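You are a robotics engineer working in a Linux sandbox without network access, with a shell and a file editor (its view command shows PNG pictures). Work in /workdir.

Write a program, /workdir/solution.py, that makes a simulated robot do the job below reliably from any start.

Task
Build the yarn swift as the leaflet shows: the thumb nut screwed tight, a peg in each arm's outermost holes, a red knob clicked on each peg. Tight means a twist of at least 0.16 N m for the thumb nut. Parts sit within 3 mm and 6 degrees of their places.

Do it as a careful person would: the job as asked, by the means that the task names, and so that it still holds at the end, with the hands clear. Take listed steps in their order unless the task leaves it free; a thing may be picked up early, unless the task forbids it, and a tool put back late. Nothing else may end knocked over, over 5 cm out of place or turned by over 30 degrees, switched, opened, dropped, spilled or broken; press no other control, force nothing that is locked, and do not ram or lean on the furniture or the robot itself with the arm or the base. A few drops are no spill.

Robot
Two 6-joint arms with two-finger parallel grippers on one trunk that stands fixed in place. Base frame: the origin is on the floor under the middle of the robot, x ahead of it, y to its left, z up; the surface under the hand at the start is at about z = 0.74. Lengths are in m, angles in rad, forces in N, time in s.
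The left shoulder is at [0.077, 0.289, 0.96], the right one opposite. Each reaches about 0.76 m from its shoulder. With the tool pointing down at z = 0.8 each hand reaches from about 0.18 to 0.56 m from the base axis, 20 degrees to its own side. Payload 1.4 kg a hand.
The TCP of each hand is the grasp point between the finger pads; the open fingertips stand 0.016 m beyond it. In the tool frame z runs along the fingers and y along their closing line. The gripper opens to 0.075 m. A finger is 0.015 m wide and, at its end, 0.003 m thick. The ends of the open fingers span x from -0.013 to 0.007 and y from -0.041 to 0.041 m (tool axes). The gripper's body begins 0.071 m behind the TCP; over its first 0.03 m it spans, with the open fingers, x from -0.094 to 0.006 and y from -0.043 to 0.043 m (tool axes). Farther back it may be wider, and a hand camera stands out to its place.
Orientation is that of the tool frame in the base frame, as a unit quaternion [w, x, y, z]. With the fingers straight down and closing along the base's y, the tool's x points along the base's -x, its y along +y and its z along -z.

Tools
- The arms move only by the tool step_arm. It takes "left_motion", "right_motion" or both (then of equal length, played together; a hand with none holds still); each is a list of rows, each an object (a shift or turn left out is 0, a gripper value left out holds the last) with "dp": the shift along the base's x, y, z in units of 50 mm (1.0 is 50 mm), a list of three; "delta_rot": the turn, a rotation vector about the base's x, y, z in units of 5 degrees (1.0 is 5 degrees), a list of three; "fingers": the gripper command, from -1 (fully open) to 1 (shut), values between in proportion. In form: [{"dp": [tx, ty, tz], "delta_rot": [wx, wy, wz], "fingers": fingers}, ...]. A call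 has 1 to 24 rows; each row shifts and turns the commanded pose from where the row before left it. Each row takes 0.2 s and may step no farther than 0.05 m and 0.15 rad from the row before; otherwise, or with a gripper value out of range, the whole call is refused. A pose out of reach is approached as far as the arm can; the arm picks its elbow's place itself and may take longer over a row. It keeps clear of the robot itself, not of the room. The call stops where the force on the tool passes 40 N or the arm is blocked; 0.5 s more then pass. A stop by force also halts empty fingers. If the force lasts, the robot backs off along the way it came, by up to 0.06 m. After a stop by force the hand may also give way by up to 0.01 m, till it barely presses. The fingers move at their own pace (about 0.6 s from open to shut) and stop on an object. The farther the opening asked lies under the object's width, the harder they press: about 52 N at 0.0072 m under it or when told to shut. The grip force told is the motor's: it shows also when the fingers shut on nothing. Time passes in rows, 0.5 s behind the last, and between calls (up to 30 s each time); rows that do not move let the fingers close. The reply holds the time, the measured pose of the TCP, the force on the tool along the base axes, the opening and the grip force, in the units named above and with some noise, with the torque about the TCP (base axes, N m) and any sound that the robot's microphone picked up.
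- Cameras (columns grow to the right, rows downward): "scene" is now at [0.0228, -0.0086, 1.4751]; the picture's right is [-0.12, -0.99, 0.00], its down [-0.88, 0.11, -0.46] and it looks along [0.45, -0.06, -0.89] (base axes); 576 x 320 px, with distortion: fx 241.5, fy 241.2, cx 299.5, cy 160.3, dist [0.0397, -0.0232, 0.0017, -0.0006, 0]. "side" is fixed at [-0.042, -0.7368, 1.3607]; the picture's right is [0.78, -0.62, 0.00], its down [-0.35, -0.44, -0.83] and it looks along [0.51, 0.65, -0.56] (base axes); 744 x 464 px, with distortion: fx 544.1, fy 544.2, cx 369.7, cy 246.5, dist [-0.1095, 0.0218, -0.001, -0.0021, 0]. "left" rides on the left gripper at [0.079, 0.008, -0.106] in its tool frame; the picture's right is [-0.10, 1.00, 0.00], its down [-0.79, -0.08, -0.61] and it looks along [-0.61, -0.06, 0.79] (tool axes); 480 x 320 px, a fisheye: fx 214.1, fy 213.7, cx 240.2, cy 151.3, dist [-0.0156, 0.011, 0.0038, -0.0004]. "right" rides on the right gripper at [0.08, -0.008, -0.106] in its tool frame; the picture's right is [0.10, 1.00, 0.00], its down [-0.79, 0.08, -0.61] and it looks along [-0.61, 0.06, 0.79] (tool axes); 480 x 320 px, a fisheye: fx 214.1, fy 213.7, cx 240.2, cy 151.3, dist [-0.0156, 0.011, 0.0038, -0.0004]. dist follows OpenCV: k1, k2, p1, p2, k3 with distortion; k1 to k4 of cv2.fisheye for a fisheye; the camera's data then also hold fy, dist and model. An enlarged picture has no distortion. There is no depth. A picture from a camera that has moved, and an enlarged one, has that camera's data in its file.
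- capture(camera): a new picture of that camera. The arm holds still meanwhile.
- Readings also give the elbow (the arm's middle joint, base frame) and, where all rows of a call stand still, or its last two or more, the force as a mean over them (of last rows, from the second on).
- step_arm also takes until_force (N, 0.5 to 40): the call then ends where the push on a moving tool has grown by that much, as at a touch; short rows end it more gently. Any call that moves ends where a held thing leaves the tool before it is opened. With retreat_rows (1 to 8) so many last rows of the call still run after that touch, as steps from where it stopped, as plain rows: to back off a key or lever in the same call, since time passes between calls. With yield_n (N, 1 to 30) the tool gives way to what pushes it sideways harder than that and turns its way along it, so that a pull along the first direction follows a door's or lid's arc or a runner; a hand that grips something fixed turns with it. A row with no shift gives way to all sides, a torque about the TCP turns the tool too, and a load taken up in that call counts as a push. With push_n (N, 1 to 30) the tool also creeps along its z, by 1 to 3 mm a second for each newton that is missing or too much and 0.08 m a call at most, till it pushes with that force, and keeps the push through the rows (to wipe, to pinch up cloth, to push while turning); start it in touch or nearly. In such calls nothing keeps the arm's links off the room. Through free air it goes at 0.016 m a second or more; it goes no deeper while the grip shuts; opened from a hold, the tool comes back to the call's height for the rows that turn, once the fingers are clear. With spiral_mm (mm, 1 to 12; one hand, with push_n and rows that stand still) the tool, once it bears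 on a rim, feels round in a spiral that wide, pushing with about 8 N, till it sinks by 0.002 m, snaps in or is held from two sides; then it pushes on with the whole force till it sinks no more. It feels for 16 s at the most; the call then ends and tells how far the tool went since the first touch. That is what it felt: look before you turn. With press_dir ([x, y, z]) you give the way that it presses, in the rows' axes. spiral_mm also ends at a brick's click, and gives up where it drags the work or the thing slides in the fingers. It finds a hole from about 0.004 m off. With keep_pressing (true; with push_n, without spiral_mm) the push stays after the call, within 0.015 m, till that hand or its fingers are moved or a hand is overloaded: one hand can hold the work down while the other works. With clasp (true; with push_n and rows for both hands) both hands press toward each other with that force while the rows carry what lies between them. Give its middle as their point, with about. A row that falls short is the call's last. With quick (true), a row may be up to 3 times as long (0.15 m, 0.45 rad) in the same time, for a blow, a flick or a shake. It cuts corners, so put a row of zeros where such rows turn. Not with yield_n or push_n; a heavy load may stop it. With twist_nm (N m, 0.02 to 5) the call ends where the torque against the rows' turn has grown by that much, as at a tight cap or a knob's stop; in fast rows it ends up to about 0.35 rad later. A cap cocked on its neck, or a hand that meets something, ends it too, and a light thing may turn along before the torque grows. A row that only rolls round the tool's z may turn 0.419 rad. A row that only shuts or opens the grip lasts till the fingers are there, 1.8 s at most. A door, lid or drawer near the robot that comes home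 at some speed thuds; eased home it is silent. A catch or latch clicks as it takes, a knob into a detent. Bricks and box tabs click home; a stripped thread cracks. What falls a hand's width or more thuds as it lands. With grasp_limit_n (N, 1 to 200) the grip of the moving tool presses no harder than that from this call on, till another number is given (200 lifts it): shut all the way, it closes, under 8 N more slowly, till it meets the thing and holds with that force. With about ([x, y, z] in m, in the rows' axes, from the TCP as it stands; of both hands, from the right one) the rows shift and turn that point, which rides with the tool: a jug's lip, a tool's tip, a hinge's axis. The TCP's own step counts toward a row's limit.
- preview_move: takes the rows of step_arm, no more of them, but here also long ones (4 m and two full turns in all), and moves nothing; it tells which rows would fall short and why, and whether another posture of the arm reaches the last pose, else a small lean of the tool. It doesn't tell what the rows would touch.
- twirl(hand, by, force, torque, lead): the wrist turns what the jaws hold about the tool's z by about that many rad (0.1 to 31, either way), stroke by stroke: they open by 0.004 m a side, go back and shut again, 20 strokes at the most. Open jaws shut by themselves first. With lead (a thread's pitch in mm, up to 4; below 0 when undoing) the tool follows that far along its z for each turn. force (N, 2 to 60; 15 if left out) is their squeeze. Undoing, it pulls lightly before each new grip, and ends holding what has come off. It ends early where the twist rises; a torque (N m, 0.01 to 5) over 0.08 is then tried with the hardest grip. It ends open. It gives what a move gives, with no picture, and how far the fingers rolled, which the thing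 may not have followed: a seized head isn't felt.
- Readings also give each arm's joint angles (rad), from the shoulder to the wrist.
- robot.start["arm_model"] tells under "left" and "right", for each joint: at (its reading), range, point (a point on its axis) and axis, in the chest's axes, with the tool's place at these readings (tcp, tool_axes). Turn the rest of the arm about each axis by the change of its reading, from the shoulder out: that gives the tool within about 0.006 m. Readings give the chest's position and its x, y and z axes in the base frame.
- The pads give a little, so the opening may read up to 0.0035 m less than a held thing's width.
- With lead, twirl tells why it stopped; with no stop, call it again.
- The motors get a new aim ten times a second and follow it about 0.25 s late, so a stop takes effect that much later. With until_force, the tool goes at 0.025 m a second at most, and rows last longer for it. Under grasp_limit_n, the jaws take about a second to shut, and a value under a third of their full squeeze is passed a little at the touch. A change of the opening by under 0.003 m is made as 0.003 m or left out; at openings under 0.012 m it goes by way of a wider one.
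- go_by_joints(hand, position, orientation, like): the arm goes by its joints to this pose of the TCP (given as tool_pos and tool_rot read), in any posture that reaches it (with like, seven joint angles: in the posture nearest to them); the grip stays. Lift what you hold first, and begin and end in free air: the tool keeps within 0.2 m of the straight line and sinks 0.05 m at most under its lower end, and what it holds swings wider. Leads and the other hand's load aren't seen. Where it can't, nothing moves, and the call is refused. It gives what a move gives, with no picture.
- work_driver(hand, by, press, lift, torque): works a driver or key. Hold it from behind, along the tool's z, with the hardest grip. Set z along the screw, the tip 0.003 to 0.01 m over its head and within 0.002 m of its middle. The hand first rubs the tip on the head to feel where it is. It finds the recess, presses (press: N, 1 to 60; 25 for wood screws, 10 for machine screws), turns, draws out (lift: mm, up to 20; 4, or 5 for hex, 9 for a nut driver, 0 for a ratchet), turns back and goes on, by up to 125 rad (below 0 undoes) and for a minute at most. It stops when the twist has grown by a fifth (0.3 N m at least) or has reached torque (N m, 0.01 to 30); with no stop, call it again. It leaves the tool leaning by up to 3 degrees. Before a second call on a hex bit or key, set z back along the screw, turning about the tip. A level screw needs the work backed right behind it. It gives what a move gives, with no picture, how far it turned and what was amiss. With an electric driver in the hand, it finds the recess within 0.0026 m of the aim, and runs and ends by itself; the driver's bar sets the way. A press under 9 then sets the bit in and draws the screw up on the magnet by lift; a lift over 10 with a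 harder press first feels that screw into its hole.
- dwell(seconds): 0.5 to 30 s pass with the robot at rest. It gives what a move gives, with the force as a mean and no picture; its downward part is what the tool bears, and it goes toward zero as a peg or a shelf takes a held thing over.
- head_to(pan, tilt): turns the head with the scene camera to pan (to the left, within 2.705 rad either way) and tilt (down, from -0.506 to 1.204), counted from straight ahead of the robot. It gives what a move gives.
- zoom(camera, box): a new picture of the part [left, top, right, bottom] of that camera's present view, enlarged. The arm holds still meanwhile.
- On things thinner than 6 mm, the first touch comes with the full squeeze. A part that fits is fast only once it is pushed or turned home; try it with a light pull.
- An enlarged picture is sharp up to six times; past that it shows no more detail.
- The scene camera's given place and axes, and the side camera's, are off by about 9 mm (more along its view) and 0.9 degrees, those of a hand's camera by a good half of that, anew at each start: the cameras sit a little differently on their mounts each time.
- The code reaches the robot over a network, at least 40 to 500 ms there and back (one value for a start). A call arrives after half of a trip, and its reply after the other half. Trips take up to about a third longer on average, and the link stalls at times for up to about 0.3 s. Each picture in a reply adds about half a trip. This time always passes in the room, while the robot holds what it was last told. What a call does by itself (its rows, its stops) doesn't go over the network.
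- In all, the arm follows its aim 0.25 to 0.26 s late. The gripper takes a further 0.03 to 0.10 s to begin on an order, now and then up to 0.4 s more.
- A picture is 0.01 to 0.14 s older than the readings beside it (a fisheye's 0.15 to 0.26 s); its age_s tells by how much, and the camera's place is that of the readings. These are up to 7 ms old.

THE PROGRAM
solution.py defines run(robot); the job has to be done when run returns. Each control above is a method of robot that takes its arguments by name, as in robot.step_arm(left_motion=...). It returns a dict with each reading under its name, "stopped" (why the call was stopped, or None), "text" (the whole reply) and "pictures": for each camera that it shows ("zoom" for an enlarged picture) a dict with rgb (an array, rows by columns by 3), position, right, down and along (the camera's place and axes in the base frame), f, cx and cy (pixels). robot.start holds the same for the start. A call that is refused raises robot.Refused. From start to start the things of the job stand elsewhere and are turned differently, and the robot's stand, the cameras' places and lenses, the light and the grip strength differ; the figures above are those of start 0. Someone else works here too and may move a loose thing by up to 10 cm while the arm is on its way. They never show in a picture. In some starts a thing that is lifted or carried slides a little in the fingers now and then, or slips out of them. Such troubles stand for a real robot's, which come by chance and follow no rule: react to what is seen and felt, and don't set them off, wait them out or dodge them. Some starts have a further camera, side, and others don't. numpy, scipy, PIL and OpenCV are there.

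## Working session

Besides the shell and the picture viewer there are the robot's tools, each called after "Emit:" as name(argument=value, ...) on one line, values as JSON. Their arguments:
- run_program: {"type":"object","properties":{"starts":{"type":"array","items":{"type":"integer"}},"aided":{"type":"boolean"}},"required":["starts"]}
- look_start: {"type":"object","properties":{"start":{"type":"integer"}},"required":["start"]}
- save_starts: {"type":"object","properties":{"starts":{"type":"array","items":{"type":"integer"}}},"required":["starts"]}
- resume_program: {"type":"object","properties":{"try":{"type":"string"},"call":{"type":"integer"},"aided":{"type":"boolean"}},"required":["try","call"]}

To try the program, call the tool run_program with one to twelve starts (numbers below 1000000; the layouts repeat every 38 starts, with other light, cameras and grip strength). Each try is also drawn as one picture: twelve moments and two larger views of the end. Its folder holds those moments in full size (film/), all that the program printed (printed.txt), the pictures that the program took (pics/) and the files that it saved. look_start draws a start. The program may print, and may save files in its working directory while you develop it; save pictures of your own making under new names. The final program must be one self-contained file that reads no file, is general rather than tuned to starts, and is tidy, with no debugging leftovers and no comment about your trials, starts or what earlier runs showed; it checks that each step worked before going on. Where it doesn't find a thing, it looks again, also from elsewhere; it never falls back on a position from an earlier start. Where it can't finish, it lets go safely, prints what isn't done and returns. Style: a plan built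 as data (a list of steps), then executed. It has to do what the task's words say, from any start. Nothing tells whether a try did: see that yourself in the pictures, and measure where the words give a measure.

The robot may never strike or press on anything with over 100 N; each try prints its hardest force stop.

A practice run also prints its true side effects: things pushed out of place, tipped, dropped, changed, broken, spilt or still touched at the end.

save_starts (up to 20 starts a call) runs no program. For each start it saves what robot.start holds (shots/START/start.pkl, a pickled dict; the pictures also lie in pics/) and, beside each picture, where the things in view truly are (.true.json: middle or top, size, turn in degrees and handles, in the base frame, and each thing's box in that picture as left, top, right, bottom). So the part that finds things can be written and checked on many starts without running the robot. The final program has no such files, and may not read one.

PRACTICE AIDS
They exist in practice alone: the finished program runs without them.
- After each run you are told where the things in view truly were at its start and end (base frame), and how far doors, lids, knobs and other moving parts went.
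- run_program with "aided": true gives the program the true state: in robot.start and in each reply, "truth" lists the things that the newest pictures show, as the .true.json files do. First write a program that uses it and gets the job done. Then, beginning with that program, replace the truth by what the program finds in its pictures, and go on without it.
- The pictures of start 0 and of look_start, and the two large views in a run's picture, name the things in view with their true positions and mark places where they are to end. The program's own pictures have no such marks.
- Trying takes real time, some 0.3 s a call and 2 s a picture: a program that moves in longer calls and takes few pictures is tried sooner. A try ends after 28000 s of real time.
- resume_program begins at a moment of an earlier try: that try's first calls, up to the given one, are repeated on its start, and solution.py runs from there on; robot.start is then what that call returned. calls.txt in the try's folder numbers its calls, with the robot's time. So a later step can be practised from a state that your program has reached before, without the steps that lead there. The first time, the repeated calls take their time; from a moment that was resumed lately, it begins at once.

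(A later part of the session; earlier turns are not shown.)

```bash
cd /workdir && cat src/g_hands.py
```

```text
# --------------------------------------------------------------------------- choosing grasps

DOWN = np.diag([-1.0, 1.0, -1.0])
PARK = (0.26, 0.37, 1.01)
# where a hand looks from, in the board's frame: x, y to its own side, and its turn inward
VANTAGES = ((-0.1, 0.22, 70), (-0.1, 0.08, 20), (-0.08, 0.33, 0), (-0.02, 0.25, -50))
# kind: width between the fingers, height of the fingertips over the part's underside
GRIPS = {**{kind: (0.030, 0.003) for kind in BARS}, "spacer": (0.040, 0.003), "washer": (0.034, 0.0015),
         "nut": (0.027, 0.005), "peg": (0.014, 0.045), "knob": (0.024, 0.0025)}
GAPE = 0.016                                              # room round a part between the open fingers
HOVER = pose(-Z * 0.05)                                   # from a grasp back to where the hand looks at it
Plan = namedtuple("Plan", "cost arm part stance at seat put", defaults=[None] * 6)


def grasp(kind, pitch, along=0.0):
    """The tool's pose in a part's frame; a pitch above zero leans the wrist back."""
    height = GRIPS[kind][1] + 0.007 * (np.cos(pitch) + abs(np.sin(pitch)))
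    return pose((along, 0, height), turn(-Y * pitch) @ DOWN) @ pose(-PADS)


@functools.cache
def grasps(kind, askew):
    """Costs of the ways to hold a kind of part, and these ways."""
    if kind in BARS:
        offsets = {"foot": (38, 55, -38), "lower arm": (25, 35, -25, -35, -45)}.get(kind, (28, 38, -38, -48))
        ways = [(0.002 * pitch ** 2 + 0.02 * abs(along) + (along < 0), grasp(kind, pitch * DEG, along * MM))
                for pitch in range(-8, 33, 8) for along in offsets]
    else:
        ways = [(0.002 * (pitch - 8) ** 2 + 1.5 * (abs(pitch) > 40), grasp(kind, pitch * DEG))
                for pitch in range(-44, 45, 8)]
        ways += [(0.08 * pitch + 0.2 * back, grasp(kind, side * pitch * DEG, -side * back * MM))
                 for pitch in range(52, 93, 5) for side in (1, -1) if askew
                 for back in ((4.5,) if kind == "peg" else (0, 3.5))]
    if kind == "washer":                                  # on its post it can be taken deeper
        ways += [(cost - 1.5, shifted(T, -Z * 0.004)) for cost, T in ways]
    part = Room([Body(kind, pose())])
    ways = [way for way in ways if part.gap(SHAPES["gripper"] + SHAPES["camera"], way[1]) > 0.004]
    return tuple(map(np.array, zip(*ways)))


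def spins(kind):
    """The turns about its own z that leave a part looking the same."""
    return [flat(0, 0, 0, yaw) for yaw in np.arange(0, 360, 180 if kind in BARS else 15) * DEG]


def strain(arm, poses):
    """How awkward each tool pose is for an arm; inf where it is out of reach."""
    costs = np.full(poses.shape[:-2], np.inf)
    likely = (poses[..., 2, 2] < -0.4) & (arm.chain.distance(poses[..., :3, 3]) < 0.75)
    if likely.any():
        q, margin = arm.solve(poses[likely])
        room = np.maximum(np.minimum(q - arm.chain.low, arm.chain.high - q), 0.01)
        cost = 0.1 * q[:, 5] ** 2 + (0.05 / room).sum(1) + 0.3 / room[:, 2]
        cost += sum(3 * np.exp(-((q - bad) ** 2).sum(1) / 0.1) for bad in arm.shunned)
        cost[(margin < 0.06) | (room[:, 2] < 0.33)] = np.inf
        read_poses = arm.chain.forward(q)[0]
        for k in np.flatnonzero(np.isfinite(cost) & (read_poses[:, 0, 3] < 0.33)):
            if (SHAPES["platform"][0].gap(apply(read_poses[k], HAND_POINTS)) < PLATFORM_GAP).any():
                cost[k] = np.inf
        costs[likely] = cost
    return costs


HAND_POINTS = np.vstack([solid.samples[::2] for solid in hand_solids(0.045)])
PLATFORM_GAP = np.where(HAND_POINTS[:, 0] > 0.05, 0.01, 0.021)       # the camera may come closer


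@contextlib.contextmanager
def supposing(body, T):
    before = body.T
    body.place(T)
    try:
        yield
    finally:
        body.place(before)


class Hands(Bench):
    """Getting about without touching anything."""

    def room(self, *but, arm=None):
        """What a hand has to keep off; given an arm, the other hand is part of it."""
        things = [body for body in self.around() if body not in but]
        things += [Body("leaflet", board.T) for board in self.all("board")] + [self.trunk]
        for other in self.arms:
            if arm not in (None, other):
                things.append(Body("gripper", other.T))
                things[-1].solids = hand_solids(other.opening, other.load)
        return Room(things)

    def clutter(self, *but, above=0.003):
        """A function that tells how far points are, seen from above, from what stands on the board."""
        points = np.vstack([solid.samples for solid in self.room(*but).solids])
        tree = cKDTree(points[points[:, 2] > TOP + above, :2])
        return lambda where: tree.query(np.asarray(where)[..., :2])[0]

    def travel(self, arm, goal, grip=None):
        """Goes to a tool pose by a way that is lifted, and bent, just enough to clear everything."""
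        q, margin = arm.solve(goal)
        if margin[0] < 0:
            raise Setback(f"the {arm.hand} hand does not reach that far")
        solids, room = hand_solids(max(arm.opening, grip or 0), arm.load), self.room(arm=arm)
        ends, arm.goal = arm.forward(np.array([arm.q, q[0]]))[0], q[0]
        allowed = np.array([room.gap(solids, T) - 0.002 for T in ends])

        def better(best, corners):
            """Of two ways, the one that lacks the smaller share of the clearance it should have."""
            lack = 0.0
            for T in arm.forward(arm.sweep(*corners, arm.goal, pace=0.015))[0]:
                away = np.linalg.norm(ends[:, :3, 3] - T[:3, 3], axis=1)
                need = min(0.018, *(allowed + 0.2 * np.maximum(away - 0.03, 0)))
                lack = max(lack, (need - room.gap(solids, T, need)) / (max(need, 0) + 0.004))
                if lack >= best[0]:
                    return best
            return lack, corners

        heights, best, chance = ends[:, 2, 3], (np.inf,), np.random.default_rng(len(arm.shunned))
        ladders = [arm.rungs(end, int((heights.max() + 0.22 - z) / 0.02)) for end, z in zip((arm.q, arm.goal), heights)]
        for level in np.arange(heights.min(), heights.max() + 0.2, 0.02):
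            if best[0] > 0:
                best = better(best, [rungs[max(0, round((level - z) / 0.02))] for rungs, z in zip(ladders, heights)])
        best = best[0], np.linspace(*best[1], 3)
        for _ in range(300):
            if best[0] > 0.15:
                bend = chance.normal(0, chance.choice([0.04, 0.12]), (3, 6)) * (chance.random((3, 1)) < 0.5)
                best = better(best, np.clip(best[1] + bend, arm.chain.low + 0.04, arm.chain.high - 0.04))
        if best[0] > 0.6:
            raise Setback(f"the {arm.hand} hand finds no clear way")
        arm.follow(arm.sweep(*best[1], arm.goal), grip)
        if np.linalg.norm(arm.T[:3, 3] - goal[:3, 3]) > 0.025:
            raise Setback(f"the {arm.hand} hand did not arrive")

    def park(self, but=None):
        """Takes the hands out of the way."""
        for arm in self.arms:
            place = np.array((0.36, 0.3, 1.0) if arm.load and arm.load.kind in BARS else PARK) * [1, arm.side, 1]
            if arm is not but and np.linalg.norm(arm.T[:3, 3] - place) > 0.04:
                self.travel(arm, pose(place, turn(Z * arm.chain.bearing(place)) @ DOWN))

    def watcher(self, arm, point):
        """Aims the other hand's camera at a point from the side; gives that hand, if it can."""
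        other = self.arms[arm is self.arms[0]]
        places = np.array([(0.33, 0.3, 1.04), (0.35, 0.35, 1.04), (0.4, 0.4, 1.04), (0.35, 0.25, 1.04)])
        ways = np.array([pose(place, turn(Z * np.arctan2(*(point - place)[1::-1])) @ turn(-Y * 20 * DEG) @ DOWN)
                         for place in places * [1, other.side, 1]])
        room = self.room(arm=other)
        for T, cost in zip(ways, strain(other, ways)):
            if other.load is None and cost < np.inf and room.gap(hand_solids(OPEN), T) > 0.025:
                self.travel(other, T, OPEN)
                self.look(other)
                return other
        return None

    def view_from(self, arm, x, y, inward):
        """Takes an empty hand high over the board and gives what its camera shows."""
        place = apply(self.one("board").T, (x, arm.side * y, 0.18))
        place[0] = max(place[0], 0.3)
        ways = np.array([pose(place, turn(-Z * arm.side * inward * DEG) @ turn(-Y * pitch * DEG) @ DOWN)
                         for pitch in (0, 10, 20, 30)])
        self.park(but=arm)
        self.travel(arm, ways[np.isfinite(strain(arm, ways)).argmax()], OPEN)
        if arm.calibrated:
            return self.look(arm, place * [1, 1, 0] + Z * TOP, self.swift())
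        sight, arm.calibrated = self.calibrate(arm), True
        return sight

    def take_stock(self):
        """Takes the hands away, follows a swift that has moved and forgets parts that are gone."""
        self.park()
        sight = self.overview()
        self.adjust(sight, self.around(), self.swift() + self.built("peg"), 0.11)
        for part in self.bodies[1:]:
            if (part.kind in ("peg", "knob") or not part.base and not part.riders) and part in self.bodies:
                if Search(sight, self.around()).gain(part)[1] < -0.03 and part.support < 0.3:
                    self.forget(part)

    def survey(self, kind=None):
        """Looks for all parts whose place is not known, from more and more viewpoints; in the
        end also whether a part of that kind has dropped into its seat."""
        self.park()
        searches = [(self.overview(), None)]
        self.bodies += Search(searches[0][0], self.around()).find(self.missing())
        for vantage, arm in itertools.product(VANTAGES, self.arms):
            if arm.load is None and (self.missing() or not arm.calibrated):
                with contextlib.suppress(Setback):
                    sight = self.view_from(arm, *vantage)
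                    self.bodies += Search(sight, self.around(arm)).find(self.missing())
                    searches.append((sight, arm))
        for sight, arm in searches:
            self.bodies += Search(sight, self.around(arm)).find(self.missing(), 0.3)
        for (sight, arm), (base, seat) in itertools.product(searches, self.seats(kind) if kind else []):
            if kind in self.missing():
                part = Search(sight, self.around(arm)).trial(kind, inv(self.bodies[0].T) @ base.T @ seat)
                if part.support > 0.55 and part.seen > 20 and part.total > 15:
                    part.mount(base, spun_like(seat, inv(base.T) @ part.T) if kind == "lower arm" else seat)
                    self.bodies.append(part)

    @staticmethod
    def first_clear(poses, starts, costs, opening, room):
        """The cheapest of some tool poses that the hand can come to from its start."""
        solids = hand_solids(opening)
        for k in np.argsort(costs)[:np.isfinite(costs).sum()]:
            way = (starts[k] - poses[k])[:3, 3]
            if all(room.gap(solids, shifted(poses[k], way * t), 0.002) > 0.0012 for t in (0, 0.25, 0.6, 1)):
                return costs[k], k
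        return np.inf, 0

    def best_put(self, arm, puts, costs, opening, entry, room):
        """The easiest of some tool poses to come down to from the height entry."""
        starts = nudged(puts, np.r_[Z * (entry + 0.02), 0, 0, 0])
        return self.first_clear(puts, starts, costs + strain(arm, np.array([puts, starts])).sum(0), opening, room)

    @staticmethod
    def places(kind, seats, leans):
        """All poses that put a part on one of the seats: their costs, seats' numbers and poses."""
        radius = extent(kind)[0]
        found = [(cost + 0.003 * lean ** 2, k,
                  T @ spin @ pose(Z * radius * abs(np.sin(lean * DEG)), turn(Y * lean * DEG)))
                 for k, (cost, T) in enumerate(seats) for spin in spins(kind) for lean in leans]
        return map(np.array, zip(*found))

    @staticmethod
    def stances(part):
        """All poses that a part may be taken to have, and the hand's extra roll: with costs."""
        if part.kind in BARS:
            return [(0.01 * roll ** 2, part.T @ spin,
                     pose(Z * 0.02 * abs(np.sin(roll * DEG)), turn(X * roll * DEG)))
                    for spin in spins(part.kind) for roll in (0, 5, -5, 10, -10, 14, -14, 18, -18)]
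        ends, middle = [part.T], Z * extent(part.kind)[1] / 2
        if part.kind == "spacer" and part.lying:
            ends.append(part.T @ turned(pose(), X * np.pi, middle))
        stances = [(0, T @ spin, pose()) for T in ends for spin in spins(part.kind)]
        if part.askew and not part.lying:                 # the closing fingers right it
            stances += [(8 * abs(roll), T, turned(pose(), X * roll, middle)) for _, T, _ in stances
                        for roll in -np.arcsin(T[2, 1]) * np.array([0.5, 1]) if abs(roll) > 5 * DEG]
        return stances

    def choose(self, part, seats, entry, leans=(0,)):
        """The easiest way to take a part and put it on one of the seats, (cost, pose) pairs,
        coming down from the height entry."""
        best, room, width = Plan(np.inf), self.room(part), GRIPS[part.kind][0]
        above = Room(self.bodies[:1] + [body for body in self.swift()[1:] if body is not part])
        if not seats or above.gap(part.solids, shifted(part.T, Z * (0.066 - extent(part.kind)[1] / 2))) < 0.006:
            return best
        grasp_costs, ways = grasps(part.kind, part.askew)
        place_costs, numbers, places = self.places(part.kind, seats, leans)
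        stance_costs, stances, rolls = map(np.array, zip(*self.stances(part)))
        picks = (stances @ rolls)[None] @ ways[:, None]
        for arm in self.arms:
            pick_costs = grasp_costs[:, None] + stance_costs + strain(arm, np.array([picks, picks @ HOVER])).sum(0)
            for g in np.argsort(pick_costs.min(1)):
                if pick_costs[g].min() + place_costs.min() + 0.7 >= best.cost:
                    break
                put_cost, k = self.best_put(arm, places @ ways[g], place_costs, width + 0.012, entry, room)
                if put_cost + pick_costs[g].min() < best.cost:
                    pick_cost, j = self.first_clear(picks[g], picks[g] @ HOVER, pick_costs[g], width + GAPE, room)
                    if put_cost + pick_cost < best.cost:
                        best = Plan(put_cost + pick_cost, arm, part, stances[j], picks[g, j], numbers[k], places[k])
        return best

    def choose_put(self, arm, seats, entry, leans=(0,)):
        """The easiest pose on one of the seats for the part that a hand holds."""
        costs, numbers, places = self.places(arm.load.kind, seats, leans)
        cost, k = self.best_put(arm, places @ inv(arm.load.T), costs, arm.opening + 0.012, entry, self.room())
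        return Plan(cost, arm, arm.load, seat=numbers[k], put=places[k])

    def free_spots(self, part, near):
        """A few places on the board where a part is in nobody's way and easy to take."""
        clutter, board = self.clutter(part), self.one("board").T
        radius, hubs = extent(part.kind)[0], [foot.p for foot in self.all("foot") if foot is not part]
        length = np.ptp(np.vstack([solid.corners for solid in part.solids])[:, 0]) / 2 - radius
        line = np.linspace(-length, length, 13)[:, None] * X
        spots = []
        for x, y, yaw in itertools.product(np.arange(-0.11, 0.15, 0.04), np.arange(-0.36, 0.37, 0.04),
                                           np.arange(0, 180, 15 if part.kind in BARS else 180) * DEG):
            T = board @ flat(x, y, 0, yaw)
            points, local = apply(T, line), apply(flat(x, y, 0, yaw), line)[:, :2] / MM
            gap = clutter(points).min() - radius
            if gap > 0.014 and T[0, 3] > 0.25 and ((local > MAT[:, 0]) & (local < MAT[:, 1])).all():
                reach = min(arm.chain.distance(T[:3, 3]) for arm in self.arms)
                spots.append((3 * np.linalg.norm(T[:3, 3] - near) + 15 * abs(reach - 0.33)
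                              + 100 * max(0, 0.035 - gap)
                              + sum(40 * max(0, 0.23 - np.linalg.norm(T[:3, 3] - hub)) for hub in hubs), T))
        return sorted(spots, key=lambda spot: spot[0])[:12 if part.kind in BARS else 3]
```

```bash
cd /workdir && cat src/h_skills.py
```

```text
# --------------------------------------------------------------------------- handling the parts

LEANS = (0, 12, -12, 22, -22, 32, -32)                 # a part set down so askew still falls upright
ASKEW = {"spacer": 1.2, "washer": 3, "nut": 2, "peg": 2, "knob": 2.5}     # degrees it may lean going on
NUT_HOME, THREAD = 0.077, 0.00125
SNUG, TIGHT, FIRM = 0.13, 0.19, 0.27                      # N m on the nut, beyond the wrist's friction
ROCK = 6 * DEG                                            # how far the arms give way to a push


class Fitter(Hands):
    """Taking, setting down, turning and fitting."""

    def __init__(self, robot):
        super().__init__(robot)
        self.wound, self.idle = 0.0, []                   # the nut's turns, and the twists that they took

    def take(self, plan):
        """Picks a part up; gives False, with the hand over it, if it lies otherwise than planned."""
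        arm, part, width = plan.arm, plan.part, GRIPS[plan.part.kind][0]
        part.T, offset = plan.stance, inv(plan.stance) @ plan.at
        self.park(but=arm)
        self.travel(arm, plan.at @ HOVER, width + GAPE)
        self.inspect(arm, part)
        change = untwist(inv(plan.stance) @ part.T)
        if np.linalg.norm(change[:3]) > 0.008 or np.linalg.norm(change[3:]) > 6 * DEG:
            return False
        at = part.T @ offset
        arm.move(shifted(at, Z * 0.002), pace=0.015)
        if arm.trim(at, PADS, np.diag([2 * MM, 2 * MM, 1.5 * MM] + [1.5 * DEG] * 3), 5) > 3:
            raise Setback(f"the {arm.hand} hand does not get round the {part.kind}")
        arm.grip(0)
        if not -0.0045 < arm.opening - width < 0.002:
            raise Setback(f"the fingers have not closed on the {part.kind}")
        T = inv(arm.T) @ part.T
        axis = T[:3, 1] if part.kind in BARS else T[:3, 2]
        T = turned(T, swing(axis, Y * axis if part.kind in BARS else axis - Y * axis), PADS)
        self.forget(part)
        part.T = part.home = shifted(T, -Y * T[1, 3])
        part.carried, part.solids, arm.load = True, part.solids + SHADED.get(part.kind, []), part
        arm.move(shifted(arm.T, 0.035 * (Z if part.kind in (*BARS, *FIXTURES) else -arm.T[:3, 2])), pace=0.012)
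        return True

    def let_go(self, arm, rise):
        part, arm.load = arm.load, None
        part = Body(part.kind, arm.T @ part.T)
        self.bodies.append(part)
        arm.grip(arm.opening + 0.013)
        arm.move(shifted(arm.T, Z * rise), pace=0.02)
        return part

    def set_down(self, arm, seats):
        """Stands the part in a hand on one of some places on the board."""
        part = arm.load
        leans = (0,) if part.kind in BARS else LEANS
        plan = self.choose_put(arm, seats, 0.01, leans) if seats else Plan(np.inf)
        if plan.cost == np.inf:
            raise Setback(f"there is no place to set the {part.kind} down")
        self.travel(arm, shifted(plan.put, Z * 0.03) @ inv(part.T))
        self.look(arm, apply(arm.T, part.middle), [part])
        arm.move(shifted(plan.put, -Z * 0.003) @ inv(part.T), pace=0.01, free=False)
        part = self.let_go(arm, 0.05)
        part.T = flat(*part.middle[:2], TOP, yaw_of(part.T))
        self.inspect(arm, part)

    def put_aside(self, arm):
        self.set_down(arm, self.free_spots(arm.load, arm.T[:3, 3]))

    def relocate(self, part):
        """Stands a part that is awkward to take upright on a free spot."""
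        spots, leans = self.free_spots(part, part.p), (0,) if part.kind in BARS else LEANS
        plan = self.choose(part, spots, 0.01, leans)
        if plan.cost < np.inf:
            if self.take(plan):
                self.set_down(plan.arm, spots)
            return
        for rotor, angle in itertools.product(self.built("lower arm"), (45, 22, -22, 90)):
            with supposing(rotor, rotor.T @ flat(0, 0, 0, angle * DEG)):
                plan = self.choose(part, spots, 0.01, leans)
            if plan.cost < np.inf:
                self.turn_arms(angle * DEG)
                return self.relocate(part)
        raise Setback(f"no hand can take the {part.kind}")

    def pushes(self, angle):
        """Ways to turn the arms with the side of the shut fingers: costs, hands and tool poses."""
        rotor, sign = self.one("lower arm"), np.sign(angle)
        corners = np.vstack([solid.samples for solid in gripper(0).solids])
        spokes = yaw_of(rotor.T) + np.arange(0, 4, 1 if self.built("upper arm") else 2) * np.pi / 2
        for arm in self.arms:
            ways, costs = [], []
            for skew, pitch in itertools.product(range(-90, 91, 30), (0, 12, 24)):
                R = turn(Z * (arm.chain.bearing(rotor.p) + skew * DEG)) @ turn(-Y * pitch * DEG) @ DOWN
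                points = corners @ R.T
                tips = points[points[:, 2] < points[:, 2].min() + 0.016]
                for spoke, radius in itertools.product(spokes, (0.075, 0.11)):
                    ways.append([])
                    costs.append(0.002 * pitch ** 2 + 0.5 * (radius < 0.1))
                    for step in np.r_[-sign * 0.014 / radius, np.linspace(0, angle, 5)]:
                        out = heading(spoke + step)
                        ahead = sign * np.cross(Z, out)
                        ways[-1].append(pose(rotor.p + radius * out - (0.015 + (tips @ ahead).max()) * ahead
                                             + Z * (0.002 - tips[:, 2].min()), R))
            ways = np.array(ways)
            lifted = nudged(ways[:, [0, -1]], np.r_[Z * 0.04, 0, 0, 0])
            costs = costs + 3 * strain(arm, np.concatenate([ways, lifted], 1)).mean(1)
            yield from ((cost, arm, way) for cost, way in zip(costs, ways) if cost < np.inf)

    def push_arms(self, angle):
        """Turns the arms in one push; gives False if no hand can."""
        rotor, rooms, solids = self.one("lower arm"), [], hand_solids(0)
        for step in np.r_[0, np.linspace(0, angle, 5)]:
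            with supposing(rotor, rotor.T @ flat(0, 0, 0, step)):
                rooms.append(self.room(*self.swift()[1:]))
        for _, arm, way in sorted(self.pushes(angle), key=lambda push: push[0]):
            if arm.load is None and all(room.gap(solids, shifted(T, Z * rise), 0.012) > 0.01
                                        for room, T in zip(rooms, way) for rise in (0, 0.04)):
                break
        else:
            return False
        self.park(but=arm)
        self.travel(arm, shifted(way[0], Z * 0.04), 0)
        before = flat(*rotor.p, yaw_of(rotor.T))
        self.look(arm, free=self.swift())
        if abs(wrap(yaw_of(rotor.T) - yaw_of(before))) < 4 * DEG:
            way = nudged(way, np.r_[rotor.p - before[:3, 3], 0, 0, 0])
            arm.move(way[0], pace=0.015)
            arm.follow(np.vstack([arm.line(*way[1:], pace=0.008)]), free=False)
            arm.move(shifted(arm.T, unit(way[-2, :3, 3] - way[-1, :3, 3]) * 0.003 + Z * 0.04), pace=0.02)
            rotor.place(flat(*rotor.p, yaw_of(before) + angle))
            self.look(arm, free=self.swift())
        return True

    def turn_arms(self, angle, within=7 * DEG):
        """Turns the arms about the bolt by an angle."""
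        rotor, foot = self.one("lower arm"), self.one("foot")
        left, most = angle, 100 * DEG
        goal = yaw_of(rotor.T) - yaw_of(foot.T) + angle
        for _ in range(10):
            if abs(left) < within:
                return
            if not self.push_arms(left / np.ceil(abs(left) / most)):
                most /= 2
            left = wrap(goal - yaw_of(rotor.T) + yaw_of(foot.T))
        raise Setback("the arms do not turn as they should")

    def line_up(self, arm, base, seat, entry, other):
        """Brings the part in a hand over its seat, so that the shoulder alone lowers it in."""
        part, free = arm.load, [arm.load] + list(dict.fromkeys(self.swift() + base.chain))
        part.slack = 1.0
        for attempt in range(5):
            self.look(arm, apply(base.T @ seat, Z * entry), free,
                      wide=attempt == 0 or part.kind in BARS)
            if base.support < 0.2 and base.seen > 30:
                raise Setback(f"the {base.kind} is not where it was")
            if other:
                self.cross_look(arm, other, base)
            (q,), (margin,) = arm.solve(shifted(base.T @ seat, Z * entry) @ inv(part.T), arm.q)
            if margin < 0 or np.linalg.norm(rotvec((inv(arm.T) @ arm.forward(q)[0][0])[:3, :3])) > 15 * DEG:
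                raise Setback(f"the {part.kind} has turned in the fingers, or its place has")
            motion = arm.forward(q)[1][0][:, 1]
            motion, rate = motion / motion[2], np.eye(6)[1] / motion[2]
            askew, spin = ASKEW.get(part.kind, 1.5) * DEG, (1.5 if part.kind in LAPPED else 8) * DEG
            slack = np.diag([0.6 * MM, 0.6 * MM, 0, askew, askew, spin])
            slack[2], before = 0.002 * motion, arm.q
            left = arm.trim(arm.forward(q + 0.0055 * rate)[0][0], part.p, slack)
            if attempt and left < 1.6 and np.abs(arm.q - before).max() < 0.012:
                break
        return rate

    def insert(self, arm, base, seat):
        """Fits the part in a hand to its seat and lets go of it."""
        part, entry = arm.load, FITS[arm.load.kind][2]
        plan = self.choose_put(arm, [(0, base.T @ seat)], entry)
        part.tries += 1
        if plan.cost == np.inf:
            raise Setback(f"the {arm.hand} hand does not reach the {part.kind}'s place")
        seat = inv(base.T) @ plan.put

        def tool(height):
            return shifted(base.T @ seat, Z * height) @ inv(part.T)

        def height():
            return (arm.T @ part.T - base.T @ seat)[2, 3]

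        finish = {"peg": self.press_peg, "knob": self.press_knob}.get(part.kind, self.slide_down)
        self.park(but=arm)
        self.travel(arm, tool(entry + 0.02))
        other = None if part.kind in BARS else self.watcher(arm, plan.put[:3, 3] + Z * entry)
        for _ in range(4):
            rate = self.line_up(arm, base, seat, entry, other)
            path = [arm.q - rate * (height() - entry + 0.007) * t for t in (1 / 3, 2 / 3, 1)]
            arm.follow(path, free=False)
            if height() > entry - 0.003:
                arm.follow(path[-1:], free=False, push=4)
            if finish(arm, tool, height):
                break
            print(f"the {part.kind} did not go in; once more")
            arm.move(tool(max(height(), 0) + 0.005), tool(entry + 0.012), pace=0.012, free=False)
        else:
            raise Setback(f"the {part.kind} does not go in")
        part = self.let_go(arm, 0.045 if part.kind in ("peg", "knob") else max(entry + 0.012, 0.03))
        part.mount(base, spun_like(seat, inv(base.T) @ part.T) if part.kind == "lower arm" else seat)
        free = dict.fromkeys(self.swift() + [body for body in part.chain if body.kind in PLAY])
        self.look(arm, part.middle, list(free), wide=True)
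        if part.support < 0.2 and part.seen > 10:
            self.forget(part)
            raise Setback(f"the {part.kind} is not seen in its place")

    def slide_down(self, arm, tool, height):
        """Lowers a part that has met the bolt's end down the bolt."""
        part, entry = arm.load, FITS[arm.load.kind][2]
        if height() > entry - 0.002:
            return False
        for level in (0.014, -0.004) if part.kind in LAPPED else (-0.004,):
            for aim in np.linspace(height(), level, int(abs(height() - level) / 0.02) + 2)[1:]:
                arm.move(tool(aim), pace=0.008, free=False)
                if height() > max(aim, 0) + 0.011:
                    return False
            if level > 0:
                self.look(arm, apply(arm.T, part.p), [part] + self.swift())
                arm.trim(tool(level), part.p, np.diag([2 * MM, 2 * MM, 3 * MM, 2 * DEG, 2 * DEG, 0.8 * DEG]), 4)
        tips = apply(inv(part.T), np.vstack([solid.corners for solid in FINGERS[1]]))[:, 2].min()
        if height() + min(tips, 0) > 0.002:
            arm.move(tool(-0.004), free=False, push=5)
            arm.relax()
        return height() + min(tips, 0) < 0.0045

    def rocked(self, T, tilt):
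        """A tool pose at an arm's end, when the arms have given way by a tilt."""
        hub = self.one("lower arm").p
        return turned(T, np.cross(Z, unit((T[:3, 3] - hub) * [1, 1, 0])) * tilt, hub)

    def press_peg(self, arm, tool, height):
        """Pushes a peg home; one that has missed its hole stands too high at the arms' stop."""
        path = arm.line(tool(0.002), self.rocked(tool(0), ROCK), pace=0.006)
        arm.follow(path, free=False)
        if height() > -0.013:
            arm.follow(path[-1:], free=False, push=4)
        if height() > -0.0115:
            return False
        arm.press(-7 * Z)
        arm.move(self.rocked(tool(0), DEG), pace=0.008, free=False)
        return True

    def press_knob(self, arm, tool, height):
        """Presses a knob on, harder and harder, till it is heard to snap."""
        arm.heard = ""
        arm.move(self.rocked(tool(0), ROCK), pace=0.006, free=False)
        way = self.rocked(pose(arm.T[:3, 3]), 2 * ROCK)[:3, :3] @ -Z       # inward, lest the swift tip
        for force in (8, 12, 15, 18, 21, 24):
            arm.press(force * way)
            if "snap" in arm.heard or "click" in arm.heard:
                arm.relax()
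                arm.move(self.rocked(tool(0), DEG), pace=0.008, free=False)
                return True
            if height() < -0.035:
                break
        arm.relax()
        return False

    def stroke(self, nut):
        """The hand, grasp and yaws of the longest clockwise turn that can be given the nut."""
        best = (-np.inf,)
        for arm, pitch in itertools.product(self.arms, range(0, 25, 6)):
            yaws, way = arm.chain.bearing(nut.p) + np.arange(135, -136, -7.5) * DEG, grasp("nut", pitch * DEG)
            poses = np.array([[flat(*nut.p[:2], TOP + z, yaw) @ way for z in (NUT_HOME, 0.105)] for yaw in yaws])
            runs = itertools.groupby(zip(np.isfinite(strain(arm, poses)).all(1), yaws), key=lambda r: r[0])
            for run in ([yaw for _, yaw in group] for ok, group in runs if ok):
                best = max(best, (len(run) - 0.4 * pitch, arm, way, np.array(run)), key=lambda b: b[0])
        if len(best) == 1 or len(best[3]) < 6:
            raise Setback("no hand can turn the nut")
        return best[1:]

    def wind(self, arm, path):
        """One stroke on the gripped nut. Once it is snug, it is pressed hard, so that the feet
        hold on the board, and turned on. Gives the steps made and the twist then reached."""
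        done, twists = 0, []
        while done < len(path) - 1 and len(twists) < 5 and max(twists, default=0) < FIRM:
            steps = 2 if twists else 4 if self.wound > 4.4 or not self.idle else 16
            arm.follow(path[done + 1:done + 1 + steps], free=False, push=17 if twists else 9)
            done = min(done + steps, len(path) - 1)
            twist = arm.twist - np.median(self.idle or [min(arm.twist, 0.25)])
            if twists or twist > SNUG:
                twists.append(twist)
            else:
                self.idle.append(arm.twist)
            if twists and self.wound < 3.5:
                raise Setback("the nut binds before it is down")
        return done, max(twists[1:] + [twist for twist in twists if twist > FIRM], default=0)

    def screw(self, nut):
        """Screws the nut down, stroke by stroke, till it is tight."""
        foot, free = nut.base, self.swift() + [nut]
        arm, way, yaws = self.stroke(nut)

        def tool(yaw, rise=0.002):
            return flat(*(nut.p + Z * rise), yaw) @ way

        self.park(but=arm)
        self.travel(arm, tool(yaws[0], 0.025), 0.055)
        self.look(arm, nut.middle, free, wide=True)
        arm.move(tool(yaws[0]), pace=0.012)
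        self.look(arm, nut.middle, free)
        for _ in range(int(10 * 2 * np.pi / np.ptp(yaws))):
            arm.trim(tool(yaws[0]), PADS, np.diag([1.5 * MM] * 3 + [1.5 * DEG] * 2 + [8 * DEG]), 3)
            arm.grip(0)
            if abs(arm.opening - GRIPS["nut"][0]) > 0.003:
                raise Setback("the fingers have not closed on the nut")
            done, twist = self.wind(arm, arm.solve([tool(yaw) for yaw in yaws])[0])
            arm.relax()
            arm.grip(0.055)
            turns = (yaws[0] - yaws[done]) / (2 * np.pi)
            self.wound += turns
            nut.mount(foot, flat(0, 0, max(NUT_HOME, nut.seat[2, 3] - THREAD * turns)))
            arm.follow(arm.solve([tool(yaw, 0.004) for yaw in yaws[done::-1]])[0])
            self.look(arm, nut.middle, free, wide=self.wound > 4.4)
            if twist > TIGHT and nut.seat[2, 3] < NUT_HOME + 0.004:
                arm.move(tool(yaws[0], 0.025), pace=0.015)
                return
        raise Setback("the nut does not come tight")
```

```bash
cd /workdir && cat src/i_plan.py w.py v.sh tru.py rp.py mo.py mk.py
```

```text
# --------------------------------------------------------------------------- the job

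class Builder(Fitter):
    """The steps of the plan. Each one returns at once if its result stands already."""

    def __init__(self, robot):
        super().__init__(robot)
        self.sited = self.tight = False
        self.site = None

    def plan_for(self, part, seats):
        """The best way to bring a part to a seat; the lower arm has to suit the upper one too."""
        goals = [(0, base.T @ seat) for base, seat in seats]
        for k, (_, T) in enumerate(goals if part.kind == "lower arm" else []):
            with supposing(part, T):
                plans = [self.plan_for(bar, [(part, flat(0, 0, 0, np.pi / 2))])
                         for bar in self.loose("upper arm")]
            goals[k] = min([20.0] + [plan.cost for plan in plans]), T
        return self.choose(part, goals, FITS[part.kind][2])

    def best_turn(self, kind, planner):
        """The turn of the arms, most often none, after which the planner finds the best plan."""
        angles = {"upper arm": (30, -30, 60, -60, 90), "peg": (90, -90, 180), "knob": (90, -90, 180)}
        rotor, best = (self.built("lower arm") or self.all("foot"))[0], (np.inf, 0, Plan(np.inf))
        for angle in np.array((0, *angles.get(kind, ()))) * DEG:
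            extra = (2 + abs(angle) / 2) * (angle != 0)
            if best[0] > extra + 4:
                with supposing(rotor, rotor.T @ flat(0, 0, 0, angle)):
                    for plan in planner():
                        best = min(best, (plan.cost + extra, angle, plan), key=lambda b: b[0])
        return best[1:]

    def fetch(self, kind):
        """Takes a loose part to its seat, or does what has to come before that."""
        parts, seats = self.loose(kind), self.seats(kind)
        ready = [part for part in parts if kind == "peg" or not part.askew]
        angle, plan = self.best_turn(kind, lambda: (self.plan_for(part, seats) for part in ready))
        if plan.cost == np.inf:
            self.relocate(parts[0])
        elif angle:
            self.turn_arms(angle)
        elif self.take(plan):
            self.insert(plan.arm, *seats[plan.seat])

    def carry_on(self, arm):
        """Tries once more to fit the part that a hand is left holding; then takes it anew."""
        part, seats = arm.load, self.seats(arm.load.kind)
        angle, plan = self.best_turn(part.kind, lambda: [self.choose_put(
            arm, [(0, base.T @ seat) for base, seat in seats], FITS[part.kind][2])])
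        if plan.cost == np.inf or part.tries >= (4 if part.kind == "peg" else 2):
            self.put_aside(arm)
        elif angle:
            self.turn_arms(angle)
        else:
            self.insert(arm, *seats[plan.seat])

    def build(self, kind, count=1):
        """Sees to it that so many parts of a kind are in their seats."""
        for _ in range(12):
            if len(self.built(kind)) >= count:
                return
            holder = next((arm for arm in self.arms if arm.load), None)
            if holder and holder.load.kind != kind:
                self.put_aside(holder)
            elif not holder and not self.loose(kind):
                self.survey(kind)
                if not self.loose(kind) and len(self.built(kind)) < count:
                    raise Setback(f"no {kind} is to be seen")
            else:
                if kind in ("peg", "knob"):               # over a foot the arms bear a push
                    self.align_arms(np.pi / 2, 8 * DEG)
                self.carry_on(holder) if holder else self.fetch(kind)
        raise Setback(f"the {kind} cannot be taken")

    def find_parts(self):
        """Finds the board and the parts; after a setback, checks what was known of them."""
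        if not self.bodies:
            self.robot.head_to(pan=-0.05, tilt=1.0)
        else:
            self.take_stock()
        if not self.all("foot") and not self.site or not all(arm.calibrated for arm in self.arms):
            self.survey()
            if not self.all("foot") or not all(arm.calibrated for arm in self.arms):
                raise Setback("the pictures do not show enough to begin")

    def sites(self, foot, cross):
        """Poses near the foot's own where the swift has room and the hands reach it, with costs."""
        clutter, tall = self.clutter(foot, cross), self.clutter(foot, above=0.05)
        spokes = np.linspace(-0.125, 0.125, 11)[:, None, None] * [X, Y]
        hubs = []
        for shift in itertools.product(np.arange(-0.042, 0.043, 0.014), repeat=2):
            hub, far = foot.p + (*shift, 0), np.hypot(*shift)
            near, farther = sorted(arm.chain.distance(hub) for arm in self.arms)
            if far < 0.043:
                hubs.append((50 * max(0, near - 0.41) + 10 * max(0, farther - 0.5) + 8 * far
                             + 300 * max(0, 0.205 - tall(hub)) + 15 * max(0, 0.13 - clutter(hub)), hub))
        hubs = sorted(hubs, key=lambda h: h[0])
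        for cost, hub in hubs[:3] + [h for h in hubs[3:] if np.allclose(h[1], foot.p)]:
            for angle in np.arange(-45, 91, 15) * DEG:
                T = flat(*hub, yaw_of(foot.T) + angle)
                if clutter(apply(T, spokes)).min() > 0.03:
                    yield cost + 0.3 * abs(angle) + 1.0 * (not np.allclose(T, foot.T, atol=1e-3)), T

    def site_foot(self):
        """Shifts and turns the foot a little, if the hands reach it much better that way."""
        while not self.sited:
            holder = next((arm for arm in self.arms if arm.load), None)
            if holder:
                self.set_down(holder, self.site)
                self.sited = True
                return
            if not self.all("foot") or not self.all("cross foot"):
                self.survey()
            foot, cross, sites = self.one("foot"), self.one("cross foot"), []
            for cost, T in self.sites(foot, cross):
                with supposing(foot, T):
                    sites.append((cost + min(30, self.plan_for(cross, self.seats(cross.kind)).cost), T))
            plan = self.choose(foot, sites, 0.01)
            best = min(sites, key=lambda site: site[0], default=(0, foot.T))[1]
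            self.sited = plan.cost == np.inf or np.allclose(best, foot.T, atol=1e-3)
            if not self.sited:
                self.site = [sites[plan.seat]]
                self.take(plan)

    def clear_nook(self):
        """Moves the small parts that the arms would shut in, or that lean under them."""
        for _ in range(8):
            hub = self.one("foot").p
            parts = [part for part in self.loose("nut") + self.loose("knob")
                     if np.linalg.norm(part.p - hub) < 0.2 and (part.p[0] < 0.3 or part.askew)]
            if not parts or self.built("cross foot") or any(arm.load for arm in self.arms):
                return
            self.relocate(parts[0])

    def tighten(self):
        if not self.tight:
            self.screw(self.built("nut")[0])
            self.tight = True

    def align_arms(self, period=np.pi, within=3 * DEG):
        """Turns the lower arm into line with the foot, or with either foot."""
        self.turn_arms(wrap(yaw_of(self.one("foot").T) - yaw_of(self.one("lower arm").T), period), within)

    def review(self):
        self.take_stock()
        if self.missing():
            raise Setback(f"a {self.missing()[0]} is not in its place")

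    def recover(self):
        """Takes all push off the hands, frees empty ones and lifts them clear."""
        for arm in self.arms:
            if arm.T[2, 3] < TOP + 0.2:
                with contextlib.suppress(Setback, self.robot.Refused):
                    arm.shunned.append(arm.q if arm.goal is None else arm.goal)
                    arm.relax()
                    if arm.load is None and arm.shut:
                        arm.grip(arm.opening + 0.014)
                    room, solids = self.room(), hand_solids(arm.opening, arm.load)
                    rungs = arm.rungs(arm.q, 6)
                    gaps = [room.gap(solids, T, 0.012) for T in arm.forward(np.array(rungs))[0]]
                    arm.follow(rungs[:max(2, np.argmax(gaps) + 1)], free=False)

    def give_up(self):
        """Sets down what the hands hold and takes them away."""
        for arm in self.arms:
            with contextlib.suppress(Setback, self.robot.Refused):
                if arm.load is not None:
                    self.put_aside(arm)
        with contextlib.suppress(Setback, self.robot.Refused):
            self.park()


PLAN = [
    ("find the parts", Builder.find_parts),
    ("set the foot within reach", Builder.site_foot),
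    ("clear the room for the swift", Builder.clear_nook),
    ("lap the cross foot over the foot", Builder.build, "cross foot"),
    ("put the spacer on the bolt", Builder.build, "spacer"),
    ("put the washer on the bolt", Builder.build, "washer"),
    ("put the arm with its notch up on the bolt", Builder.build, "lower arm"),
    ("lap the other arm over it", Builder.build, "upper arm"),
    ("put the thumb nut on the bolt", Builder.build, "nut"),
    ("screw the thumb nut tight", Builder.tighten),
    *[(f"push peg {n} into an outermost hole", Builder.build, "peg", n) for n in (1, 2, 3, 4)],
    *[(f"click knob {n} onto a peg", Builder.build, "knob", n) for n in (1, 2, 3, 4)],
    ("turn the arms into line with the feet", Builder.align_arms),
    ("take the hands away and check the swift", Builder.review),
]
TRIES = 6


def run(robot):
    """Works through the plan; after a setback it goes through it again from the top."""
    builder, setbacks, index = Builder(robot), Counter(), 0
    while index < len(PLAN):
        name, action, *arguments = PLAN[index]
        try:
            action(builder, *arguments)
            index += 1
        except (Setback, robot.Refused) as trouble:
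            print(f"{name}: {trouble}")
            setbacks[name] += 1
            builder.recover()
            if setbacks[name] == TRIES:
                builder.give_up()
                print("Not done:", "; ".join(step[0] for step in PLAN[index:]))
                return
            index = 0
    print("The yarn swift is built.")
import traceback,os
NAMES={'foot':'swift foot','cross foot':'cross foot','spacer':'swift spacer','washer':'thrust washer','nut':'thumb nut','peg':'swift peg','knob':'peg knob','lower arm':'swift arm','upper arm':'swift arm'}
DEPTH=[0]; REC=[None]; T00=time.time()
def ncall(): return BASE[0]+len(REC[0].log)
TRACE=open('trace.txt','w',buffering=1); _print=print
def say(*a): TRACE.write('%4d '%ncall()+' '*DEPTH[0]+' '.join(str(x) for x in a)+'\n')
def print(*a,**k):
    s=' '.join(str(x) for x in a); TRACE.write(s+'\n')
    if not s.startswith(('####','==')): _print('%4d'%ncall(),s[:200])
def brief(x):
    if isinstance(x,Arm): return x.hand
    if isinstance(x,Body): return '%s@%s'%(x.kind,np.round(x.p*1000).astype(int).tolist())
    if isinstance(x,Plan):
        if x.cost==np.inf: return 'NOPLAN'
        if x.stance is None: return 'put c%.1f'%x.cost
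        G=inv(x.stance)@x.at; z=G[:3,2]
        return '<c%.1f %s %s pitch %d along %d roll %d tilt %d>'%(x.cost,x.arm.hand,brief(x.part),round(np.degrees(np.arctan2(z[0],-z[2]))),apply(G,PADS)[0]*1000,np.degrees(np.arcsin(G[2,1])),tilt_of(x.part.T)/DEG)
    if isinstance(x,(float,np.floating)): return '%.3f'%x
    if isinstance(x,(bool,int,str,np.bool_)): return str(x)
    return ''
def traced(cls,name,result=False):
    f=getattr(cls,name)
    def g(s,*a,**k):
        say(name,*[brief(x) for x in a]); DEPTH[0]+=1
        try: out=f(s,*a,**k)
        finally: DEPTH[0]-=1
        if result: say(' ->',name,brief(out))
        return out
    setattr(cls,name,g)
for n in 'take push_arms slide_down press_peg press_knob'.split(): traced(Fitter,n,True)
for n in 'let_go set_down put_aside relocate turn_arms line_up insert screw'.split(): traced(Fitter,n)
for n in 'survey view_from watcher'.split(): traced(Hands,n)
for n in 'inspect forget'.split(): traced(Bench,n)
for n in 'recover give_up'.split(): traced(Builder,n)
def terr(body,arm):
    tru=[r.get('truth') for n,k,r in REC[0].log[-2:] if r.get('truth')]
    T=arm.T@body.T if body.carried else body.T
    h=0.09 if body.kind=='foot' else extent(body.kind)[1]
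    c=apply(T,Z*h/2); ts=[t for x in tru for t in x if t['name']==NAMES.get(body.kind) and 'centre' in t]
    if not ts: return ''
    t=min(ts,key=lambda t:np.linalg.norm(t['centre']-c)); s='E%s'%np.round((c-t['centre'])*1000).astype(int).tolist()
    if body.kind in BARS and 'yaw' in t: s+='y%.0f'%(wrap(yaw_of(T)-t['yaw']*DEG,np.pi)/DEG)
    if 'tilt' in t: s+='t%.0f/%.0f'%(tilt_of(T)/DEG,min(t['tilt'],180-t['tilt']))
    return s.replace(' ','')
def short(v): return '['+' '.join('%.1f'%x for x in v).replace('-0.0','0').replace('0.0','0')+']' if np.abs(v).max()<9.95 else '['+' '.join('%.0f'%x for x in v)+']'
def shown(sight,bodies):
    if not OVERLAYS: return
    ims=[overlay(sight,bodies,k,1,step=4) for k in range(len(sight.views))]
    H=max(i.shape[0] for i in ims); im=np.hstack([np.pad(i,((0,H-i.shape[0]),(0,0),(0,0))) for i in ims])
    Image.fromarray(im).save('o%04d.jpg'%ncall(),quality=90)
_look=Bench.look
def _look2(b,arm,close=None,free=(),wide=False):
    old=[x.T.copy() for x in free]; T0=arm.T; keep=[]; sh=b.shoot
    if STATES: pre=io.BytesIO(); _P(pre).dump((b,(arm,close,list(free),wide)))
    b.shoot=lambda *a,**k:(keep.append(sh(*a,**k)),keep[-1])[1]
    try: return _look(b,arm,close,free,wide)
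    finally:
        del b.shoot
        if STATES: open('look%04d.pkl'%ncall(),'wb').write(pre.getvalue())
        if keep:
            shown(keep[0],b.around(arm))
            say('look',short(err(arm.T,T0)),'board %.2f'%b.bodies[0].support,*['| %s %s %.2f/%d %s'%(x.kind,short(untwist(inv(o)@x.T)*np.r_[[1000]*3,[57.3]*3]),x.support,x.seen,terr(x,arm)) for x,o in zip(free,old)])
Bench.look=_look2
_cross=Bench.cross_look
def _cross2(b,arm,other,base):
    old=arm.load.T.copy(); keep=[]; fit=Sight.fit
    if STATES: pre=io.BytesIO(); _P(pre).dump((b,(arm,other,base)))
    Sight.fit=lambda s,bodies,*a,**k:(keep.append((s,bodies)),fit(s,bodies,*a,**k))[1]
    try: _cross(b,arm,other,base)
    finally: Sight.fit=fit
    if STATES: open('cross%04d.pkl'%ncall(),'wb').write(pre.getvalue())
    s,bodies=keep[-1]; t=bodies[-1]; shown(s,bodies)
    say('cross',short(untwist(inv(old)@inv(arm.T)@t.T)*np.r_[[1000]*3,[57.3]*3]),'%.2f/%d'%(t.support,t.seen),terr(t,arm),'base %.2f/%d'%(base.support,base.seen),terr(base,arm),'' if not np.allclose(old,arm.load.T) else 'IGNORED')
Bench.cross_look=_cross2
_press=Arm.press
def _press2(a,f):
    T=a.T; r=_press(a,f); say('press',short(f),'went',short(err(a.T,T)),'F',short(np.array(r[a.hand+'_force']))); return r
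Arm.press=_press2
_cal=Bench.calibrate
def _cal2(b,arm):
    m=arm.mount; s=_cal(b,arm); shown(s,b.around(arm)); say('calibrate',arm.hand,fmt(inv(m)@arm.mount),'off',short(err(arm.T,arm.reading))); return s
Bench.calibrate=_cal2
_ov=Bench.overview
def _ov2(b):
    s=_ov(b); shown(s,b.around()); return s
Bench.overview=_ov2
_find=Search.find
def _find2(s,kinds,sure=0.55):
    out=_find(s,kinds,sure)
    if kinds: say('find',sure,*['| %s t%d %.2f %s'%(brief(x),tilt_of(x.T)/DEG,x.support,terr(x,None)) for x in out],'MISSING' if len(out)<len(kinds) else '')
    return out
Search.find=_find2
_send=Arm.send
def _send2(a,aims,grip=None,**k):
    n=len(REC[0].log)
    try: return _send(a,aims,grip,**k)
    finally:
        for _,kk,r in REC[0].log[n:]:
            odd={x:r[x] for x in r if x=='heard' or (x=='stopped' and r[x]) or 'hand out' in x or 'leant' in x or 'touch' in x}
            odd.update({l:'' for l in r.get('text','').split('\n') if ': ' not in l and l.strip() and not l.startswith('Pic')})
            if odd: say('!!',a.hand,str(odd)[:200])
        if grip is not None and len(aims)==1: say('grip',brief(float(grip)),'->%.4f'%a.opening)
Arm.send=_send2
_follow=Arm.follow
def _follow2(a,path,grip=None,free=True,push=0.0,**k):
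    r=_follow(a,path,grip,free,push,**k)
    if not free: say('push' if push else 'soft',push or '','short of goal',short(err(a.forward(path[-1])[0][0],a.T)),'F',short(np.array(r[a.hand+'_force'])),'tz %.2f'%a.twist,'open %.4f'%a.opening)
    return r
Arm.follow=_follow2
_trim=Arm.trim
def _trim2(a,goal,point,slack,rounds=6):
    n=ncall(); e0=err(goal@pose(point),a.T@pose(point)); out=_trim(a,goal,point,slack,rounds)
    say('trim',ncall()-n,'x',short(e0),'->',short(err(goal@pose(point),a.T@pose(point))),'left %.1f'%out); return out
Arm.trim=_trim2
_travel=Hands.travel
def _travel2(b,arm,goal,grip=None):
    pre=io.BytesIO(); _P(pre).dump((b,(arm,goal,grip)))
    try: _travel(b,arm,goal,grip)
    except Setback: open('travel%04d.pkl'%ncall(),'wb').write(pre.getvalue()); raise
    say('travel',arm.hand,np.round(goal[:3,3]*1000).astype(int).tolist(),'off',short(err(goal,arm.T)))
Hands.travel=_travel2
class Stop(BaseException): pass
_run=run
def run(robot):
    global Builder
    r=REC[0]=Rec(robot); made=Builder
    if RESUME:
        b,_=restore(r,*RESUME); factory=lambda r:b
        fresh=made(r)
        for x,y in [(b,fresh)]+list(zip(b.arms,fresh.arms))+[(x,Body(x.kind,pose())) for x in b.bodies+[a.load for a in b.arms if a.load]]:
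            for k,v in vars(y).items(): vars(x).setdefault(k,v)
    else: factory=made
    done=[0]
    for k,(name,action,*a) in enumerate(PLAN):
        def step(b,*a,action=action,name=name,k=k):
            globals()['Builder']=made
            if ncall()>done[0]:
                done[0]=ncall(); checkpoint(b,'real %.0fs'%(time.time()-T00))
            if k>=UNTIL or ncall()>MAXCALLS: raise Stop()
            n=ncall(); action(b,*a)
            if ncall()>n: print('#### done:',name,ncall()-n,'calls')
        PLAN[k]=(name,step,*a)
    done[0]=BASE[0]; Builder=factory
    global TRIES; TRIES=min(TRIES,MAXTRIES)
    try: _run(r)
    except Stop: print('stopped')
    except Exception: traceback.print_exc(file=sys.stdout)
    finally:
        for n,k,x in r.log:
            for p in x.get('pictures',{}).values(): p['rgb']=cv2.imencode('.png',np.asarray(p['rgb']))[1] if SAVEPICS else None
        r.save(); print('total calls',ncall(),'real %.0fs'%(time.time()-T00),'cpu %.0f'%time.process_time(),{k:round(v) for k,v in SPENT.items()})
import sys
#!/bin/bash
# v.sh RUN FROM TO [grep] : log lines for calls FROM..TO, free-body details shortened
d=$(ls -d /workdir/runs/$1*|head -1); f=$d/trace.txt; [ -f $f ] || f=$d/printed.txt
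awk -v a=$2 -v b=$3 '{ if ($1 ~ /^[0-9]+$/) n=$1; if (n>=a && n<=b) print }' $f | sed -e 's/short of goal //' -e 's/lower arm/LA/g' -e 's/upper arm/UA/g' -e 's/cross foot/CF/g' | grep -E "${4:-.}" | cut -c1-${W:-220}
"""tru.py RUN FROM TO names.. : true poses of the things nearest to the moving hand, call by call"""
exec(open('dev.py').read())
import sys,re
d=sorted(glob.glob('runs/%s*'%sys.argv[1]))[0]; st,log=pickle.load(open(d+'/log.pkl','rb'))
m=re.findall(r"^RESUME=\('[^']*', ?(\d+)\)",open(d+'/solution.py').read(),re.M); base=int(m[-1]) if m else 0
p=None
for i,(n,k,r) in enumerate(log,base+1):
    if n=='step_arm': h='left' if 'left_motion' in k else 'right'; p=np.array(r[h+'_tool_pos'])
    if int(sys.argv[2])<=i<=int(sys.argv[3]) and n=='step_arm':
        out=[]
        for name in sys.argv[4:]:
            ts=[t for t in r.get('truth',[]) if name in t['name'] and 'centre' in t]
            if ts: t=min(ts,key=lambda t:np.linalg.norm(t['centre']-p)); out.append('%s %s t%d y%d'%(name,np.round(np.array(t['centre'])*1000).astype(int).tolist(),t['tilt'],t['yaw']))
        print(i,'F',np.round(r[h+'_force']).astype(int).tolist(),*out,r.get('heard',''))
exec(open('dev.py').read())
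import sys
@functools.lru_cache(1)
def logof(d): return pickle.load(open(d+'/log.pkl','rb'))
class Replay(Rec):
    def __init__(s,d,n):
        s.start,log=logof(d); s.log=[]
        base=0
        import re
        m=re.findall(r"RESUME=\('[^']*', ?(\d+)\)",open(d+'/solution.py').read()); s.base=int(m[-1]) if m else 0
        k=n-s.base; s.q=[]
        while k>0 and log[k-1][0] in('capture','zoom'):
            s.q.insert(0,log[k-1]); k-=1
        s.truth=[t for _,_,r in s.q for t in r.get('truth',[])]
    def __getattr__(s,n):
        if n not in('capture','zoom'): raise AttributeError(n)
        def f(**k):
            while s.q[0][0]!=n: s.q.pop(0)
            r=copy.deepcopy(s.q.pop(0)[2])
            for p in r['pictures'].values():
                if p['rgb'].ndim<3: p['rgb']=cv2.imdecode(p['rgb'],1)
            return r
        return f
def state(run,n,name='look%04d.pkl'):
    d=sorted(glob.glob('/workdir/runs/%s*'%run))[0]; r=Replay(d,n)
    class U(pickle.Unpickler):
        def persistent_load(s,i): return r if i=='ROBOT' else globals()[i]
    return U(open(d+'/'+name%n,'rb')).load()
def sv(sight,bodies,scale=1):
    ims=[overlay(sight,bodies,k,scale,step=4) for k in range(len(sight.views))]
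    H=max(i.shape[0] for i in ims); Image.fromarray(np.hstack([np.pad(i,((0,H-i.shape[0]),(0,0),(0,0))) for i in ims])).save('tmp/m.png')
import sys,glob
from mont import mont
d=sorted(glob.glob('runs/%s*'%sys.argv[1]))[0]
mont([f'{d}/o{int(n):04d}.jpg' for n in sys.argv[3:]],int(sys.argv[2]))
"""python3 mk.py -> final solution.py ; python3 mk.py w [NAME=value ...] -> with dev wrapper"""
import sys,glob
s=''.join(open(f).read() for f in sorted(glob.glob('/workdir/src/[a-z]_*.py')))
if len(sys.argv)>1:
    s+='\n\n'+open('/workdir/kit.py').read()+'\nRESUME=None;UNTIL=99;MAXCALLS=2500;MAXTRIES=9;OVERLAYS=1;STATES=1;SAVEPICS=1\n'+'\n'.join(sys.argv[2:])+'\n'+open('/workdir/w.py').read()
    if sys.argv[1]!='w': s+=open(sys.argv[1]).read()
open('/workdir/solution.py','w').write(s)
compile(s,'solution.py','exec')
```

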